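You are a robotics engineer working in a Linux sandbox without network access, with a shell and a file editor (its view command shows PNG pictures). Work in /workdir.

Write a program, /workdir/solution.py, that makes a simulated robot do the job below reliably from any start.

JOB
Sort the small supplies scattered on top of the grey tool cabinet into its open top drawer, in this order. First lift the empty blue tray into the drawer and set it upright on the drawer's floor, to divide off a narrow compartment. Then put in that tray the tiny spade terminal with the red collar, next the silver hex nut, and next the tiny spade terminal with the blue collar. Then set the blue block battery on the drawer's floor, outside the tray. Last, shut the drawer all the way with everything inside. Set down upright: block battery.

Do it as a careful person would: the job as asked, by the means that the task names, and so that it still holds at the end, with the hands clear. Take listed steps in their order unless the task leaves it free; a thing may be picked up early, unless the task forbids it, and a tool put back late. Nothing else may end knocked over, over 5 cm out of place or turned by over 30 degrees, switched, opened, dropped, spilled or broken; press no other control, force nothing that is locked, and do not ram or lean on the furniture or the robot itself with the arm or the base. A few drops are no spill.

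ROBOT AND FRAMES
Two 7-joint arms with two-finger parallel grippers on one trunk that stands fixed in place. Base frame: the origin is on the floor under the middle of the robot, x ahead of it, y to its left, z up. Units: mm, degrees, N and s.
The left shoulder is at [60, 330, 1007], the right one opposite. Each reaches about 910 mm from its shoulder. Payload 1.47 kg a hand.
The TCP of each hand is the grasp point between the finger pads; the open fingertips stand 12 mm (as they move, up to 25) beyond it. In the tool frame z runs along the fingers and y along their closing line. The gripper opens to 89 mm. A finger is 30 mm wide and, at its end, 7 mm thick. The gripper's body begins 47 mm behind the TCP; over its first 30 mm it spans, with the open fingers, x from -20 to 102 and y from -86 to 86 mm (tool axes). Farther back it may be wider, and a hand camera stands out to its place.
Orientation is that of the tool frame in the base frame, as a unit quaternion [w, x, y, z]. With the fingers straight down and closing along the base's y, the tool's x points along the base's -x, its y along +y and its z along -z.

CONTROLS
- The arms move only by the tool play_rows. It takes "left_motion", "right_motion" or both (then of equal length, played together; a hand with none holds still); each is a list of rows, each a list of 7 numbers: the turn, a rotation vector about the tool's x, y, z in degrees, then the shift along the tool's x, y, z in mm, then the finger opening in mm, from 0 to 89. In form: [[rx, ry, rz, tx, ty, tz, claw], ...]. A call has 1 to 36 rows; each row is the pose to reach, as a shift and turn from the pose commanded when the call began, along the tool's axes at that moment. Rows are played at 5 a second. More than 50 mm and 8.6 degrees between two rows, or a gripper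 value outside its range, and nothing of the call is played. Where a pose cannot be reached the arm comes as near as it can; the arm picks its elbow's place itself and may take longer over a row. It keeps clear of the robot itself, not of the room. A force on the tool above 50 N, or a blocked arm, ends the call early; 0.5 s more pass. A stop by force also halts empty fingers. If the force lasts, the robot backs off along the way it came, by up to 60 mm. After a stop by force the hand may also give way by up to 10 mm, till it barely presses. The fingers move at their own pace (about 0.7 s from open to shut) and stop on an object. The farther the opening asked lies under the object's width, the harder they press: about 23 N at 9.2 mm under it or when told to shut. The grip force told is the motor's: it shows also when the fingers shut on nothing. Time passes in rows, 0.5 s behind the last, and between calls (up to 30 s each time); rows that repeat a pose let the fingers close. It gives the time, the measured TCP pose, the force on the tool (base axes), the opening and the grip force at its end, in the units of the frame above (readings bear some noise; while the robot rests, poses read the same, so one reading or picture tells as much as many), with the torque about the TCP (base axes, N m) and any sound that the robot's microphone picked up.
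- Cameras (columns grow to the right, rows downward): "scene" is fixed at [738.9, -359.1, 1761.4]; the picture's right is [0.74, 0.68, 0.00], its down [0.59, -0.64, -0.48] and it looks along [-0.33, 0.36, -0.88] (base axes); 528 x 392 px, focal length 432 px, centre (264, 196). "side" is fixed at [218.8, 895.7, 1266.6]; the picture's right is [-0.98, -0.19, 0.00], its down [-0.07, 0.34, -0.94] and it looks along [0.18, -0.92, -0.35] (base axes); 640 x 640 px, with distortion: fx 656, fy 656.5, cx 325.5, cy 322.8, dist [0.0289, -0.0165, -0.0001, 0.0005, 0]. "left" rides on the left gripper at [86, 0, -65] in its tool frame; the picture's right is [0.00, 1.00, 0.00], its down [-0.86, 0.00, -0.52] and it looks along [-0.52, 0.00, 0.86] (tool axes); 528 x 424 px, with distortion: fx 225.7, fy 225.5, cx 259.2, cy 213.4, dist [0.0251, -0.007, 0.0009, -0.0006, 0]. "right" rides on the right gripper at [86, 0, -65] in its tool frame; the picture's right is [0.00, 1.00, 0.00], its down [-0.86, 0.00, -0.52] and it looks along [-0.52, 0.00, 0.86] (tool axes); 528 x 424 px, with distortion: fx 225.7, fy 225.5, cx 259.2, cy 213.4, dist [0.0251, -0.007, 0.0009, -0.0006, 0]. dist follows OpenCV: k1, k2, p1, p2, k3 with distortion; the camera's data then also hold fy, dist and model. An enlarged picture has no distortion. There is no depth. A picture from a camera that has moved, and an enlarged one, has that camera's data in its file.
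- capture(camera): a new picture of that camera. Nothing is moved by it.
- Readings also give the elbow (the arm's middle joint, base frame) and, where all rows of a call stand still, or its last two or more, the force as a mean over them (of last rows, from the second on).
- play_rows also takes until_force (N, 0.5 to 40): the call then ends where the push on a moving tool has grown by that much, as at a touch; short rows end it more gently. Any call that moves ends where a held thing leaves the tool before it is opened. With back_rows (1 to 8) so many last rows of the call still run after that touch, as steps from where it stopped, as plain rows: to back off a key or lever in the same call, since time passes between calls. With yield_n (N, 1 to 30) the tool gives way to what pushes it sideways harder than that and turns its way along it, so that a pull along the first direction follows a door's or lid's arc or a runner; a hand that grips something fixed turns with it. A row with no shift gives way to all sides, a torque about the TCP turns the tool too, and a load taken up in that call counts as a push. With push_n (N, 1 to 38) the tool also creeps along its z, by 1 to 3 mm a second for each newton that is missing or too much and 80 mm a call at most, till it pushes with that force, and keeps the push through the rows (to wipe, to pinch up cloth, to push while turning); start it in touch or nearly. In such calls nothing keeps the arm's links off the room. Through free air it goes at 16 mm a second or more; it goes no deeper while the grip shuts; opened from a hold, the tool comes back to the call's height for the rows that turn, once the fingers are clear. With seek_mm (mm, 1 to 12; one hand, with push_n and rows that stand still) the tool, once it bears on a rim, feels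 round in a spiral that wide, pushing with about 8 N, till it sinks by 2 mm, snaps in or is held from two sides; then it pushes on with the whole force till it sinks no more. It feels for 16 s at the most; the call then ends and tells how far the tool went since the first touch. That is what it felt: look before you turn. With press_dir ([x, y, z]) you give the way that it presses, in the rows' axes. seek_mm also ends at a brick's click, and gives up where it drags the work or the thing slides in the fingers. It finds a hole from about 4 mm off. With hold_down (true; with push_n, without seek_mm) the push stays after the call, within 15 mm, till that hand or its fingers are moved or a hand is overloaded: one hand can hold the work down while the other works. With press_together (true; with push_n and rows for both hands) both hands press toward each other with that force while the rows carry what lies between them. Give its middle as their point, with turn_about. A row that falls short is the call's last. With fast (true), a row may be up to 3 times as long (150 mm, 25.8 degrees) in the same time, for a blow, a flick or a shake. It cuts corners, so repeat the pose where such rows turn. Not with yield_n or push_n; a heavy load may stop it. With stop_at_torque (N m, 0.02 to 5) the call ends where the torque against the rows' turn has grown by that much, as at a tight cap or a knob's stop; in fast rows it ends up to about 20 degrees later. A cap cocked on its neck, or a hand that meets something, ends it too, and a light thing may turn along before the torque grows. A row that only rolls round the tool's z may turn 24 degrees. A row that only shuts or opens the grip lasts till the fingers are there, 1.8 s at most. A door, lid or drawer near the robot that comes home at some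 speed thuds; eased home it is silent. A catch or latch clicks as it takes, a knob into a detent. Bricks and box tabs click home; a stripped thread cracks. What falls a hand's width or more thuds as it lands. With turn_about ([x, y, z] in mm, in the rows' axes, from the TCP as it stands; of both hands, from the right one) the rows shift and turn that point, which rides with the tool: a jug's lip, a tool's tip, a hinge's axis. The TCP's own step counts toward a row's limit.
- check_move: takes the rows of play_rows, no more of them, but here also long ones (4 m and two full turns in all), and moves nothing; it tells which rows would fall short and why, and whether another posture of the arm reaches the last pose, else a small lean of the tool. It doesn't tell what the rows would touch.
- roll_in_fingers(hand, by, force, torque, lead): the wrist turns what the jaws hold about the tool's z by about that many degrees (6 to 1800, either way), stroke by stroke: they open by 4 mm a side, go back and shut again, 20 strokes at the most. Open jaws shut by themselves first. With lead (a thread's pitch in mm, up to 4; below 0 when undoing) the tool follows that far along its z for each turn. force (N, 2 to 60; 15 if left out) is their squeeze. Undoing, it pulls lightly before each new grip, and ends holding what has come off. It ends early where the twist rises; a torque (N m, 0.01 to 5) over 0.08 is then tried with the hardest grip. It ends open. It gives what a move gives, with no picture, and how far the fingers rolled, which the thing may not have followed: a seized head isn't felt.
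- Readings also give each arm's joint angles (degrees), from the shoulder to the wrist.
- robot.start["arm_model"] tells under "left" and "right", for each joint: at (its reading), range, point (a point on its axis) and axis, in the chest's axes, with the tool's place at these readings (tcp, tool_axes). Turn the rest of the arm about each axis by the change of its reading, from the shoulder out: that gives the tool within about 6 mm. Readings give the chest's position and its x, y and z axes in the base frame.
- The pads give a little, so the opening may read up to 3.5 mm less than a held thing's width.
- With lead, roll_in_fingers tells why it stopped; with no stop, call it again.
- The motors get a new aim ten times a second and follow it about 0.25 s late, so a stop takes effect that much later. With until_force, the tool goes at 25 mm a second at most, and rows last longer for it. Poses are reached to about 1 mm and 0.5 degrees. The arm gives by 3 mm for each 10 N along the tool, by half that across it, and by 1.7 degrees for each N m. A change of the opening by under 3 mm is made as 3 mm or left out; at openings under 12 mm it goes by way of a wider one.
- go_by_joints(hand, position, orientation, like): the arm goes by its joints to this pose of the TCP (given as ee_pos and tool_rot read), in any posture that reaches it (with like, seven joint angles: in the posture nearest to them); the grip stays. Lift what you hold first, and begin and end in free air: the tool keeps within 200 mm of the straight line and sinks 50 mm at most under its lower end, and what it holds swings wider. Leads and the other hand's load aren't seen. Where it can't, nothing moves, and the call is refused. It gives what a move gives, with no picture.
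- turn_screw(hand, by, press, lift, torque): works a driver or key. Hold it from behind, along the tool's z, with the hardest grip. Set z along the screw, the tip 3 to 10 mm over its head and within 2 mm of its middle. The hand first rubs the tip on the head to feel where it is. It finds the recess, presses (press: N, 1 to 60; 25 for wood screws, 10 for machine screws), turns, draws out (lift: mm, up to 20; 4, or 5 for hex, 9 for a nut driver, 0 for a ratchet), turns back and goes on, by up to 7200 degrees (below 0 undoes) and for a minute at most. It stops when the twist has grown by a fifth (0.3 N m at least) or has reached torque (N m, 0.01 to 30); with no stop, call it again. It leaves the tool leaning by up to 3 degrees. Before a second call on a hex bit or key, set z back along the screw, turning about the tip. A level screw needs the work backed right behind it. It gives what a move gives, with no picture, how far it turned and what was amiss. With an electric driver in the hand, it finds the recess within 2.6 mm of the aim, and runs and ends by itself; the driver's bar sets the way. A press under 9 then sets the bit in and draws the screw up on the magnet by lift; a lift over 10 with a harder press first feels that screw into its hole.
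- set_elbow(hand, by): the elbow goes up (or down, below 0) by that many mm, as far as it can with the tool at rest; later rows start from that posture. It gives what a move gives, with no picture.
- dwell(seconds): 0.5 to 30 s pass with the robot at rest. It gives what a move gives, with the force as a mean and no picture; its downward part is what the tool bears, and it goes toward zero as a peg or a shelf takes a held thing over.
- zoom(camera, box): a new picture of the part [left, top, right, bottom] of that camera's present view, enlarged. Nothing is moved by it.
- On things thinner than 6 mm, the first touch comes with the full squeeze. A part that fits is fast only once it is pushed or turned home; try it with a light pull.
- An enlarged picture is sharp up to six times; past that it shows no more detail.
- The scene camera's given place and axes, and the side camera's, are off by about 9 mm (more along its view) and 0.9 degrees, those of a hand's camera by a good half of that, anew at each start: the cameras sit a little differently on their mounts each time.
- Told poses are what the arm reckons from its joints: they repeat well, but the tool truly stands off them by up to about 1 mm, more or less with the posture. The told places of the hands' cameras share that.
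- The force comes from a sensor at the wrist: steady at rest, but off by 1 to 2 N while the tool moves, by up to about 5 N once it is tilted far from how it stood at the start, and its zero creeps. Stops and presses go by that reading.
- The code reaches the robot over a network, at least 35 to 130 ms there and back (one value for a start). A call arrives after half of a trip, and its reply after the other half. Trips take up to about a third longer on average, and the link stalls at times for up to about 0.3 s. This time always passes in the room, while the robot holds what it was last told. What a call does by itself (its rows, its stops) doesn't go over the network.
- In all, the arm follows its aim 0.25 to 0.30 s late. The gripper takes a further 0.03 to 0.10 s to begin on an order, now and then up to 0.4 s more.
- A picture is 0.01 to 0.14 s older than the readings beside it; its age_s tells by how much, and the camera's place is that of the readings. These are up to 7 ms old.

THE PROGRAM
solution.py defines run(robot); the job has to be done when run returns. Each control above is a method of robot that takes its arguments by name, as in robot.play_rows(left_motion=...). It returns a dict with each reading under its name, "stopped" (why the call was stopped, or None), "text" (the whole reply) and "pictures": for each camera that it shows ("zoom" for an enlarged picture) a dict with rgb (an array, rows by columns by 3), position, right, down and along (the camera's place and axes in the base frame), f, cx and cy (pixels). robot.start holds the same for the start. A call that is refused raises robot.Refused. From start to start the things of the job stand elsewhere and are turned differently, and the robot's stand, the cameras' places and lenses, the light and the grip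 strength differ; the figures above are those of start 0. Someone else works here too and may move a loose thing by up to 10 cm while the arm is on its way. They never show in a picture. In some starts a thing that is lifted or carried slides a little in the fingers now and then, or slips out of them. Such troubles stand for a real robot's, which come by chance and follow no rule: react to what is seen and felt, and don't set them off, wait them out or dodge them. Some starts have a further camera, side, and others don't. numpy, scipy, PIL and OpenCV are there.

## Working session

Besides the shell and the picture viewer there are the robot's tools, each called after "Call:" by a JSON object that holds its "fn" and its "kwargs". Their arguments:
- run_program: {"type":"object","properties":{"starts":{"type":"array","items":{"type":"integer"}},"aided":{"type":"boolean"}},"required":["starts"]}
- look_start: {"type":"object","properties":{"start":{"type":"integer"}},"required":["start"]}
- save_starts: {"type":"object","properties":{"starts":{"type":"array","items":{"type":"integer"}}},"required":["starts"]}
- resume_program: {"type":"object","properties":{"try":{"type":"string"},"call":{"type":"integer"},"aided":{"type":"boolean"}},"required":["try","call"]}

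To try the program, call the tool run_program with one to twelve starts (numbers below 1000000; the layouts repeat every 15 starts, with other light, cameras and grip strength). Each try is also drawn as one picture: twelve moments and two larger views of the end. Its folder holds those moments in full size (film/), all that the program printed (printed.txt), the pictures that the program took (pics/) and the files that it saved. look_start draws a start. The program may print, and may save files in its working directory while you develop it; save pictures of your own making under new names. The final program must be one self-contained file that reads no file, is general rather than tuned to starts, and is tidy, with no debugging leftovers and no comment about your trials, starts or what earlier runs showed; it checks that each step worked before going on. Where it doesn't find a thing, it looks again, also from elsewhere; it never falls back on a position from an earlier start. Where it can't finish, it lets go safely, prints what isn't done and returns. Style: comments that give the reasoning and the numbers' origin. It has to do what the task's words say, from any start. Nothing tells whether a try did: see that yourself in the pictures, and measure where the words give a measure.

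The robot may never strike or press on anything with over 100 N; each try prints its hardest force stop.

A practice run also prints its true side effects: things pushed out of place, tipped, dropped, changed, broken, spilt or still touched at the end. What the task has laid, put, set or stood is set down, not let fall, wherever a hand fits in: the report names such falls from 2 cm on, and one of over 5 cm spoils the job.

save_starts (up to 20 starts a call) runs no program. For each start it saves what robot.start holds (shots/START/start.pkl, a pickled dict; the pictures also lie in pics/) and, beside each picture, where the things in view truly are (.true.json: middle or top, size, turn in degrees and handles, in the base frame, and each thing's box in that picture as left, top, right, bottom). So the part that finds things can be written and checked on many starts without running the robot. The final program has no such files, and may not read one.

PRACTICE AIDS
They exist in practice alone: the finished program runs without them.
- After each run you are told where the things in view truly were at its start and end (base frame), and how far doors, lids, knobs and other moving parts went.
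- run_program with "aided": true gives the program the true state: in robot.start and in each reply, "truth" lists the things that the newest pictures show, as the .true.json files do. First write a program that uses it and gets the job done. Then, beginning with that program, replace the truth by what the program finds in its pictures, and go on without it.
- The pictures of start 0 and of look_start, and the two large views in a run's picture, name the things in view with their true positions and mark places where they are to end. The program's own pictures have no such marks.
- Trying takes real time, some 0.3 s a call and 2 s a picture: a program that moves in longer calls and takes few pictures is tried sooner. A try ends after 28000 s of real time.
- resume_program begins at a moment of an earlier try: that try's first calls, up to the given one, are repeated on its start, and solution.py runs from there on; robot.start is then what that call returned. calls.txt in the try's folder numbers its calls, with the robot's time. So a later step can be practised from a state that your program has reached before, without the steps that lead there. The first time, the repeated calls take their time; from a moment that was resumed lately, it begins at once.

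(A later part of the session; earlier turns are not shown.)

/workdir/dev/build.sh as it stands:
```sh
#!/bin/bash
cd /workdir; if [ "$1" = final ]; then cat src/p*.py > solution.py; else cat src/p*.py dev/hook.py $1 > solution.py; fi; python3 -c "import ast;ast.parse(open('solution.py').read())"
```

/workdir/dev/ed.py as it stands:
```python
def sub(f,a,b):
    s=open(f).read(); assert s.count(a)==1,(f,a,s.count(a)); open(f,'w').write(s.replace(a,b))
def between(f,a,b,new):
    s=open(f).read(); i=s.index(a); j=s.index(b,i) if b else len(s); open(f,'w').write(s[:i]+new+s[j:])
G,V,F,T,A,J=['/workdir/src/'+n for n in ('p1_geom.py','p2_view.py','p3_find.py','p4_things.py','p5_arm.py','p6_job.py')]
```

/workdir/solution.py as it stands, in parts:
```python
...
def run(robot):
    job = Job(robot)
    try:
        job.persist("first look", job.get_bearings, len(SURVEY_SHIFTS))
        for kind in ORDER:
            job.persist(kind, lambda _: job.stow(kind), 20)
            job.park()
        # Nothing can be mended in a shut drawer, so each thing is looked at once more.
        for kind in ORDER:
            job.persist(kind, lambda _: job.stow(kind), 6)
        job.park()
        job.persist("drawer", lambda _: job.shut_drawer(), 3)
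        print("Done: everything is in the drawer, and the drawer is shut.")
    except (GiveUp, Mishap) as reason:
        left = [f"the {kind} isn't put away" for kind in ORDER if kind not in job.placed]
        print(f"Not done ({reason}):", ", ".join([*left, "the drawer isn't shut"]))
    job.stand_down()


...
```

Call:
{"fn": "run_program", "kwargs": {"starts": [44,46,30,52,22,23]}}

```text
start 44: the program ran to its end; ended at 431 s after 217 calls; force stops 0; side effects: none; picture: runs/032_start44/film.png
truly, at the start (base frame, mm): small parts tray middle [701.0, -169.0, 971.0], turned 26.0 degrees; top tool cabinet drawer inside top [431.0, 10.0, 799.0], turned -90.0 degrees; red spade terminal middle [639.0, -50.0, 962.0], turned -76.0 degrees; hex nut middle [518.0, 122.0, 962.0], turned -100.0 degrees; blue spade terminal middle [588.0, 60.0, 962.0], turned 174.0 degrees; block battery middle [758.0, -34.0, 984.0], turned 171.0 degrees; top tool cabinet drawer middle [331.0, 10.0, 841.0], slid to 200.0 (shut 0.0, open 375.0); kitchen scale tare button middle [657.0, 152.0, 979.0], slid to -0.0 (shut 0.0, open 2.0); tape measure middle [334.0, 223.0, 832.0], turned -105.0 degrees
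truly, at the end (base frame, mm): small parts tray middle [490.0, 2.0, 810.0], turned -90.0 degrees; red spade terminal middle [500.0, 29.0, 805.0], turned 90.0 degrees; hex nut middle [494.0, -4.0, 805.0], turned -60.0 degrees; blue spade terminal middle [492.0, -34.0, 805.0], turned 92.0 degrees; block battery middle [522.0, -233.0, 823.0], turned 90.0 degrees; top tool cabinet drawer middle [531.0, 10.0, 841.0], slid to -0.0 (shut 0.0, open 375.0)
truly, parts that move: top tool cabinet drawer slides from 0 (shut) to 375 (open) mm: 200 at the start, -0 to 200 on the way, -0 at the end; kitchen scale tare button slides from 0 (shut) to 2 (open) mm: -0 at the start, -0 to -0 on the way, -0 at the end; second tool cabinet drawer slides from 0 (shut) to 375 (open) mm: 0 at the start, 0 to 0 on the way, 0 at the end; third tool cabinet drawer slides from 0 (shut) to 375 (open) mm: 0 at the start, 0 to 0 on the way, 0 at the end
red terminal: stopped in row 34 (right hand): the held thing left the tool; the commanded pose is now the measured one
Done: everything is in the drawer, and the drawer is shut.

start 46: the program ran to its end; ended at 412 s after 219 calls; force stops 0; side effects: none; picture: runs/032_start46/film.png
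truly, at the start (base frame, mm): small parts tray middle [618.0, 32.0, 971.0], turned -98.0 degrees; top tool cabinet drawer inside top [431.0, 60.0, 799.0], turned -90.0 degrees; red spade terminal middle [462.0, -7.0, 962.0], turned 81.0 degrees; hex nut middle [505.0, -49.0, 962.0], turned -5.0 degrees; blue spade terminal middle [539.0, -14.0, 962.0], turned -109.0 degrees; block battery middle [449.0, 148.0, 984.0], turned -143.0 degrees; top tool cabinet drawer middle [331.0, 60.0, 841.0], slid to 200.0 (shut 0.0, open 375.0); marker pen middle [321.0, -73.0, 808.0], turned -109.0 degrees; hex key set middle [370.0, 115.0, 813.0], turned -72.0 degrees
truly, at the end (base frame, mm): small parts tray middle [483.0, 49.0, 810.0], turned 91.0 degrees; red spade terminal middle [489.0, 81.0, 805.0], turned 0.0 degrees; hex nut middle [492.0, 42.0, 805.0], turned -35.0 degrees; blue spade terminal middle [489.0, 15.0, 805.0], turned 180.0 degrees; block battery middle [517.0, 198.0, 823.0], turned -90.0 degrees; top tool cabinet drawer middle [531.0, 60.0, 841.0], slid to -0.0 (shut 0.0, open 375.0); alcohol bottle cap middle [600.0, 560.0, 968.0], turned -110.0 degrees; kitchen scale tare button middle [626.0, 231.0, 979.0], slid to -0.0 (shut 0.0, open 2.0); kitchen scale middle [710.0, 289.0, 969.0], turned -88.0 degrees
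truly, parts that move: top tool cabinet drawer slides from 0 (shut) to 375 (open) mm: 200 at the start, -0 to 200 on the way, -0 at the end; kitchen scale tare button slides from 0 (shut) to 2 (open) mm: -0 at the start, -0 to -0 on the way, -0 at the end; second tool cabinet drawer slides from 0 (shut) to 375 (open) mm: 0 at the start, 0 to 0 on the way, 0 at the end; third tool cabinet drawer slides from 0 (shut) to 375 (open) mm: 0 at the start, 0 to 0 on the way, 0 at the end
battery: it is no longer where it was seen
battery: stopped in row 21 (left hand): the held thing left the tool; the commanded pose is now the measured one
Done: everything is in the drawer, and the drawer is shut.

start 30: the program ran to its end; ended at 365 s after 192 calls; force stops 0; side effects: none; picture: runs/032_start30/film.png
truly, at the start (base frame, mm): small parts tray middle [645.0, -172.0, 971.0], turned -86.0 degrees; top tool cabinet drawer inside top [431.0, 60.0, 799.0], turned -90.0 degrees; red spade terminal middle [691.0, -38.0, 962.0], turned -138.0 degrees; hex nut middle [541.0, -165.0, 962.0], turned -175.0 degrees; blue spade terminal middle [566.0, 22.0, 962.0], turned -131.0 degrees; block battery middle [446.0, -210.0, 984.0], turned 24.0 degrees; top tool cabinet drawer middle [331.0, 60.0, 841.0], slid to 200.0 (shut 0.0, open 375.0); kitchen scale tare button middle [626.0, 75.0, 979.0], slid to -0.0 (shut 0.0, open 2.0); hex key set middle [370.0, 115.0, 813.0], turned -72.0 degrees
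truly, at the end (base frame, mm): small parts tray middle [485.0, 50.0, 810.0], turned 90.0 degrees; red spade terminal middle [476.0, 20.0, 805.0], turned 179.0 degrees; hex nut middle [492.0, 50.0, 805.0], turned -178.0 degrees; blue spade terminal middle [495.0, 73.0, 805.0], turned -176.0 degrees; block battery middle [514.0, 196.0, 823.0], turned 90.0 degrees; top tool cabinet drawer middle [531.0, 60.0, 841.0], slid to -0.0 (shut 0.0, open 375.0)
truly, parts that move: top tool cabinet drawer slides from 0 (shut) to 375 (open) mm: 200 at the start, -0 to 200 on the way, -0 at the end; kitchen scale tare button slides from 0 (shut) to 2 (open) mm: -0 at the start, -0 to -0 on the way, -0 at the end; second tool cabinet drawer slides from 0 (shut) to 375 (open) mm: 0 at the start, 0 to 0 on the way, 0 at the end
Done: everything is in the drawer, and the drawer is shut.

start 52: the program ran to its end; ended at 448 s after 261 calls; force stops 0; side effects: none; picture: runs/032_start52/film.png
truly, at the start (base frame, mm): small parts tray middle [675.0, -165.0, 971.0], turned -131.0 degrees; top tool cabinet drawer inside top [431.0, 10.0, 799.0], turned -90.0 degrees; red spade terminal middle [527.0, 228.0, 962.0], turned -110.0 degrees; hex nut middle [553.0, 160.0, 962.0], turned -82.0 degrees; blue spade terminal middle [682.0, -289.0, 962.0], turned 132.0 degrees; block battery middle [474.0, -217.0, 984.0], turned 83.0 degrees; top tool cabinet drawer middle [331.0, 10.0, 841.0], slid to 200.0 (shut 0.0, open 375.0); marker pen middle [321.0, -123.0, 808.0], turned -109.0 degrees; kitchen scale tare button middle [626.0, 15.0, 979.0], slid to -0.0 (shut 0.0, open 2.0)
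truly, at the end (base frame, mm): small parts tray middle [484.0, 2.0, 810.0], turned 90.0 degrees; red spade terminal middle [483.0, -29.0, 805.0], turned -2.0 degrees; hex nut middle [491.0, 3.0, 805.0], turned -59.0 degrees; blue spade terminal middle [498.0, 29.0, 805.0], turned -174.0 degrees; block battery middle [516.0, 152.0, 823.0], turned 90.0 degrees; top tool cabinet drawer middle [531.0, 10.0, 841.0], slid to -0.0 (shut 0.0, open 375.0); alcohol bottle cap middle [600.0, 510.0, 968.0], turned -110.0 degrees; alcohol bottle middle [600.0, 510.0, 916.0], turned -110.0 degrees
truly, parts that move: top tool cabinet drawer slides from 0 (shut) to 375 (open) mm: 200 at the start, -0 to 200 on the way, -0 at the end; kitchen scale tare button slides from 0 (shut) to 2 (open) mm: -0 at the start, -0 to -0 on the way, -0 at the end; second tool cabinet drawer slides from 0 (shut) to 375 (open) mm: 0 at the start, 0 to 0 on the way, 0 at the end; third tool cabinet drawer slides from 0 (shut) to 375 (open) mm: 0 at the start, 0 to 0 on the way, 0 at the end
red terminal: stopped in row 7 (left hand): the held thing left the tool; the commanded pose is now the measured one
Done: everything is in the drawer, and the drawer is shut.

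start 22: the program ran to its end; ended at 477 s after 256 calls; force stops 0; side effects: none; picture: runs/032_start22/film.png
truly, at the start (base frame, mm): small parts tray middle [675.0, -165.0, 971.0], turned -131.0 degrees; top tool cabinet drawer inside top [431.0, 10.0, 799.0], turned -90.0 degrees; red spade terminal middle [527.0, 228.0, 962.0], turned -110.0 degrees; hex nut middle [553.0, 160.0, 962.0], turned -82.0 degrees; block battery middle [474.0, -217.0, 984.0], turned 83.0 degrees; top tool cabinet drawer middle [331.0, 10.0, 841.0], slid to 200.0 (shut 0.0, open 375.0); kitchen scale tare button middle [626.0, 15.0, 979.0], slid to -0.0 (shut 0.0, open 2.0); tape measure middle [334.0, 223.0, 832.0], turned -105.0 degrees
truly, at the end (base frame, mm): small parts tray middle [483.0, -13.0, 810.0], turned 90.0 degrees; red spade terminal middle [477.0, -42.0, 805.0], turned 177.0 degrees; hex nut middle [492.0, -11.0, 805.0], turned -60.0 degrees; blue spade terminal middle [494.0, 12.0, 805.0], turned -177.0 degrees; block battery middle [518.0, 150.0, 823.0], turned 90.0 degrees; top tool cabinet drawer middle [531.0, 10.0, 841.0], slid to -0.0 (shut 0.0, open 375.0); alcohol bottle cap middle [600.0, 510.0, 968.0], turned -110.0 degrees; alcohol bottle middle [600.0, 510.0, 916.0], turned -110.0 degrees
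truly, parts that move: top tool cabinet drawer slides from 0 (shut) to 375 (open) mm: 200 at the start, -0 to 200 on the way, -0 at the end; kitchen scale tare button slides from 0 (shut) to 2 (open) mm: -0 at the start, -0 to -0 on the way, -0 at the end; second tool cabinet drawer slides from 0 (shut) to 375 (open) mm: 0 at the start, 0 to 0 on the way, 0 at the end; third tool cabinet drawer slides from 0 (shut) to 375 (open) mm: 0 at the start, 0 to 0 on the way, 0 at the end
tray: stopped in row 3 (right hand): the held thing left the tool; the commanded pose is now the measured one
tray: stopped in row 10 (right hand): the held thing left the tool; the commanded pose is now the measured one
red terminal: stopped in row 4 (left hand): the held thing left the tool; the commanded pose is now the measured one
battery: stopped in row 8 (right hand): the held thing left the tool; the commanded pose is now the measured one
Done: everything is in the drawer, and the drawer is shut.

start 23: the program ran to its end; ended at 421 s after 224 calls; force stops 0; side effects: none; picture: runs/032_start23/film.png
truly, at the start (base frame, mm): small parts tray middle [712.0, -65.0, 971.0], turned -67.0 degrees; top tool cabinet drawer inside top [431.0, 60.0, 799.0], turned -90.0 degrees; red spade terminal middle [517.0, 358.0, 962.0], turned 25.0 degrees; hex nut middle [440.0, 69.0, 962.0], turned -26.0 degrees; blue spade terminal middle [562.0, 12.0, 962.0], turned 80.0 degrees; block battery middle [539.0, -220.0, 984.0], turned -176.0 degrees; top tool cabinet drawer middle [331.0, 60.0, 841.0], slid to 200.0 (shut 0.0, open 375.0); kitchen scale tare button middle [655.0, 202.0, 979.0], slid to -0.0 (shut 0.0, open 2.0); tape measure middle [334.0, 273.0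, 832.0], turned -105.0 degrees; hex key set middle [370.0, 115.0, 813.0], turned -72.0 degrees
truly, at the end (base frame, mm): small parts tray middle [485.0, 43.0, 810.0], turned 89.0 degrees; red spade terminal middle [495.0, 22.0, 805.0], turned -59.0 degrees; hex nut middle [489.0, 56.0, 805.0], turned 2.0 degrees; blue spade terminal middle [496.0, 78.0, 805.0], turned 90.0 degrees; block battery middle [515.0, 195.0, 823.0], turned -90.0 degrees; top tool cabinet drawer middle [531.0, 60.0, 841.0], slid to -0.0 (shut 0.0, open 375.0); kitchen scale tare button middle [655.0, 202.0, 979.0], slid to -0.0 (shut 0.0, open 2.0)
truly, parts that move: top tool cabinet drawer slides from 0 (shut) to 375 (open) mm: 200 at the start, -0 to 200 on the way, -0 at the end; kitchen scale tare button slides from 0 (shut) to 2 (open) mm: -0 at the start, -0 to -0 on the way, -0 at the end; second tool cabinet drawer slides from 0 (shut) to 375 (open) mm: 0 at the start, 0 to 0 on the way, 0 at the end; third tool cabinet drawer slides from 0 (shut) to 375 (open) mm: 0 at the start, 0 to 0 on the way, 0 at the end
tray: it is no longer where it was seen
battery: stopped in row 26 (right hand): the held thing left the tool; the commanded pose is now the measured one
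Done: everything is in the drawer, and the drawer is shut.
```

```bash
cd /workdir && for s in 44 46 52 22 23; do echo "== $s"; awk '/left the tool; the commanded pose is now the m/ && /^[0-9]/{f=1} f&&/locate|draw_out|plan_rake|pick_up|left the tool|plan_setting|is_stowed.*True/{print} /is_stowed.*True/{if(f&&++n%2==0)f=0}' runs/032_start$s/log.txt | grep -v "^  ! " | sed 's/Thing//g; s/Grasp//; s/Pose//g; s/stopped in.*/LOST/; s/q3.*ey//' | cut -c1-150 | head -24; done
```

```text
== 44
69 t142.6 r 36 uf4.0 [294.8, 33.9, 893.5] F [0.0, -0.1, -0.7] w 0.0 19.7  -289 LOST
  > locate [red terminal] -> [(300.8,-19.9 z802 yaw142 s0.95 h5) view25] 0.9s
  > is_stowed [red terminal (300.8,-19.9 z802 yaw142 s0.95 h5)] -> True 0.0s
  > pick_up [red terminal (300.8,-19.9 z802 yaw142 s0.95 h5) left ((297.2,-17.0,828.3 y-38 p-3 r0) o21 c5.9)] -> None 0.1s
  > plan_setting [left] -> [(299.7,30.3,827.8 y90 p0 r0) (298.9,36.4 z802 yaw90 s0.00 h5)] 1.1s
  > locate [red terminal] -> [(300.9,36.0 z802 yaw-90 s0.98 h5) view32] 0.6s
  > is_stowed [red terminal (300.9,36.0 z802 yaw-90 s0.98 h5)] -> True 0.0s
== 46
159 t299.8 l 36 uf4.0 [316.3, 199.2, 952.4] F [0.3, 0.0, -0.5] w 0.0 21.7  377 LOST
  > locate [battery] -> [(317.7,199.0 z799 yaw89 s0.79 h45) view54] 0.8s
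  > is_stowed [battery (317.7,199.0 z799 yaw89 s0.79 h45)] -> True 0.1s
  > pick_up [battery (317.7,199.0 z799 yaw89 s0.79 h45) left ((317.7,199.0,840.0 y89 p0 r0) o42 c1.2)] -> None 0.3s
  > plan_setting [left] -> [(316.1,199.4,840.0 y90 p0 r0) (316.1,199.4 z799 yaw90 s0.00 h45)] 0.8s
  > locate [battery] -> [(316.9,198.5 z799 yaw89 s0.79 h45) view62] 0.7s
  > is_stowed [battery (316.9,198.5 z799 yaw89 s0.79 h45)] -> True 0.0s
== 52
64 t124.1 l 26  [525.0, 78.6, 1054.2] F [0.6, -0.4, -0.3] w 0.0 22.6  297 LOST
  > locate [red terminal] -> [(438.2,177.6 z960 yaw137 s0.94 h5) view56] 4.4s
  > pick_up [red terminal (438.2,177.6 z960 yaw137 s0.94 h5) left ((438.2,177.6,984.9 y2 p0 r0) o35 c11.6)] -> None 0.1s
  > plan_setting [left] -> [(292.0,-29.3,827.8 y-0 p0 r0) (292.3,-29.4 z802 yaw-0 s0.00 h5)] 1.2s
  > locate [red terminal] -> [(281.4,-28.6 z802 yaw178 s0.95 h5) view62] 0.5s
  > is_stowed [red terminal (281.4,-28.6 z802 yaw178 s0.95 h5)] -> True 0.0s
  > locate [nut] -> [(552.6,160.2 z960 yaw0 s2.12 h5) view65] 1.0s
  > pick_up [nut (552.6,160.2 z960 yaw0 s2.12 h5) left ((552.6,160.2,985.5 y-15 p0 r0) o25 c0.0)] -> None 0.2s
  > plan_setting [left] -> [(290.6,2.8,827.8 y-0 p0 r0) (290.9,2.7 z802 yaw-0 s0.00 h5)] 0.9s
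  > locate [nut] -> [(290.4,3.8 z802 yaw0 s1.29 h5) view71] 0.7s
  > is_stowed [nut (290.4,3.8 z802 yaw0 s1.29 h5)] -> True 0.0s
== 22
36 t67.6 r 3  [642.6, -137.1, 1054.7] F [-0.3, 0.2, 0.0] w 0.0 18.9  -276 LOST
  > locate [tray] -> [(675.2,-168.1 z960 yaw49 s0.83 h22) view14] 0.1s
49 t87.7 r 10  [642.5, -140.2, 1040.8] F [-0.3, 0.2, 0.0] w 0.0 19.2  -279 LOST
  > locate [tray] -> [(665.9,-161.0 z960 yaw48 s0.79 h22) view19] 0.1s
  > pick_up [tray (665.9,-161.0 z960 yaw48 s0.79 h22) right ((633.8,-131.7,991.3 y48 p0 r0) o22 c0.3)] -> None 0.2s
  > plan_setting [right] -> [(325.3,-7.4,830.3 y-90 p0 r0) (281.8,-7.3 z799 yaw270 s0.00 h22)] 0.8s
  > locate [tray] -> [(282.3,-7.5 z799 yaw90 s0.80 h22) view24] 0.2s
  > is_stowed [tray (282.3,-7.5 z799 yaw90 s0.80 h22)] -> True 0.0s
  > locate [red terminal] -> [(527.0,227.3 z960 yaw70 s0.98 h5) view26] 0.8s
  > pick_up [red terminal (527.0,227.3 z960 yaw70 s0.98 h5) left ((527.0,227.3,985.6 y70 p0 r0) o21 c0.8)] -> None 0.1s
90 t168.4 l 4  [527.5, 227.7, 1055.4] F [-0.2, 0.0, -0.1] w 0.0 19.6  319 LOST
  > locate [red terminal] -> [(437.3,230.5 z960 yaw57 s0.97 h5) view33] 0.4s
  > pick_up [red terminal (437.3,230.5 z960 yaw57 s0.97 h5) left ((446.5,236.7,984.9 y12 p0 r0) o35 c12.6)] -> None 0.1s
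  > plan_setting [left] -> [(291.6,-36.0,827.8 y-0 p0 r0) (282.1,-39.5 z802 yaw-0 s0.00 h5)] 1.1s
  > locate [red terminal] -> [(275.8,-35.9 z802 yaw-3 s0.97 h5) view39] 0.5s
  > is_stowed [red terminal (275.8,-35.9 z802 yaw-3 s0.97 h5)] -> True 0.0s
192 t362.5 r 17  [442.3, -48.0, 1056.5] F [0.0, -0.4, 0.7] w 0.0 19.8  -301 LOST
  > locate [battery] -> [(462.6,-80.8 z960 yaw86 s0.86 h45) view68] 1.8s
  > pick_up [battery (462.6,-80.8 z960 yaw86 s0.86 h45) right ((462.6,-80.8,1001.0 y86 p0 r0) o42 c11.7)] -> None 0.3s
  > plan_setting [right] -> [(318.0,148.6,840.0 y90 p0 r0) (318.0,148.6 z799 yaw90 s0.00 h45)] 0.8s
  > locate [battery] -> [(317.9,149.1 z799 yaw89 s0.83 h45) view75] 0.8s
  > is_stowed [battery (317.9,149.1 z799 yaw89 s0.83 h45)] -> True 0.1s
  > locate [tray] -> [(282.7,-14.3 z799 yaw90 s0.79 h22) view78] 0.2s
  > is_stowed [tray (282.7,-14.3 z799 yaw90 s0.79 h22)] -> True 0.0s
== 23
164 t310.9 r 36 uf4.0 [315.4, 195.3, 935.3] F [-0.1, 0.0, 0.0] w 0.0 22.4  -202 LOST
  > locate [battery] -> [(312.8,194.7 z799 yaw79 s0.74 h45) view57] 0.9s
  > is_stowed [battery (312.8,194.7 z799 yaw79 s0.74 h45)] -> True 0.1s
  > pick_up [battery (312.8,194.7 z799 yaw79 s0.74 h45) left ((312.8,194.7,840.0 y-101 p0 r0) o42 c0.7)] -> None 0.5s
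  > plan_setting [left] -> [(314.2,194.9,840.0 y-90 p0 r0) (314.2,194.9 z799 yaw90 s0.00 h45)] 0.8s
  > locate [battery] -> [(315.6,193.9 z799 yaw89 s0.76 h45) view65] 0.8s
  > is_stowed [battery (315.6,193.9 z799 yaw89 s0.76 h45)] -> True 0.1s
```

View /workdir/runs/032_start22/film.png

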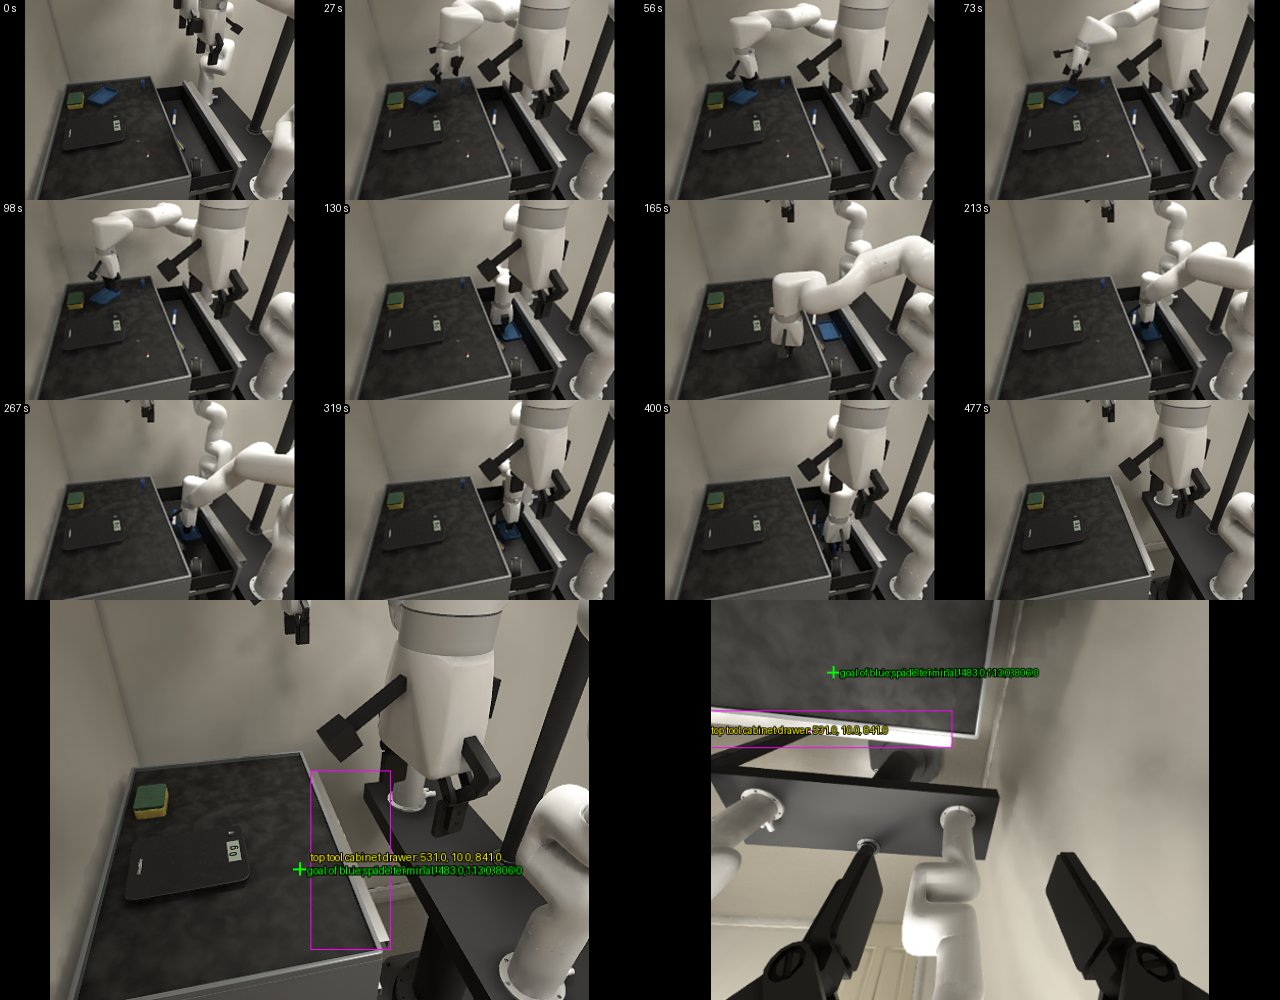

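```bash
cd /workdir && cat > /tmp/e.py <<'E'
exec(open('/workdir/dev/ed.py').read())
sub(J,'    except (GiveUp, Mishap) as reason:','    except (GiveUp, Mishap, robot.Refused) as reason:')
E
python3 /tmp/e.py; dev/build.sh final; cp solution.py old/solution_033.py; grep -c "_log\|open(" solution.py; awk 'length>120' solution.py; wc -l solution.py
```

```text
0
1816 solution.py
```

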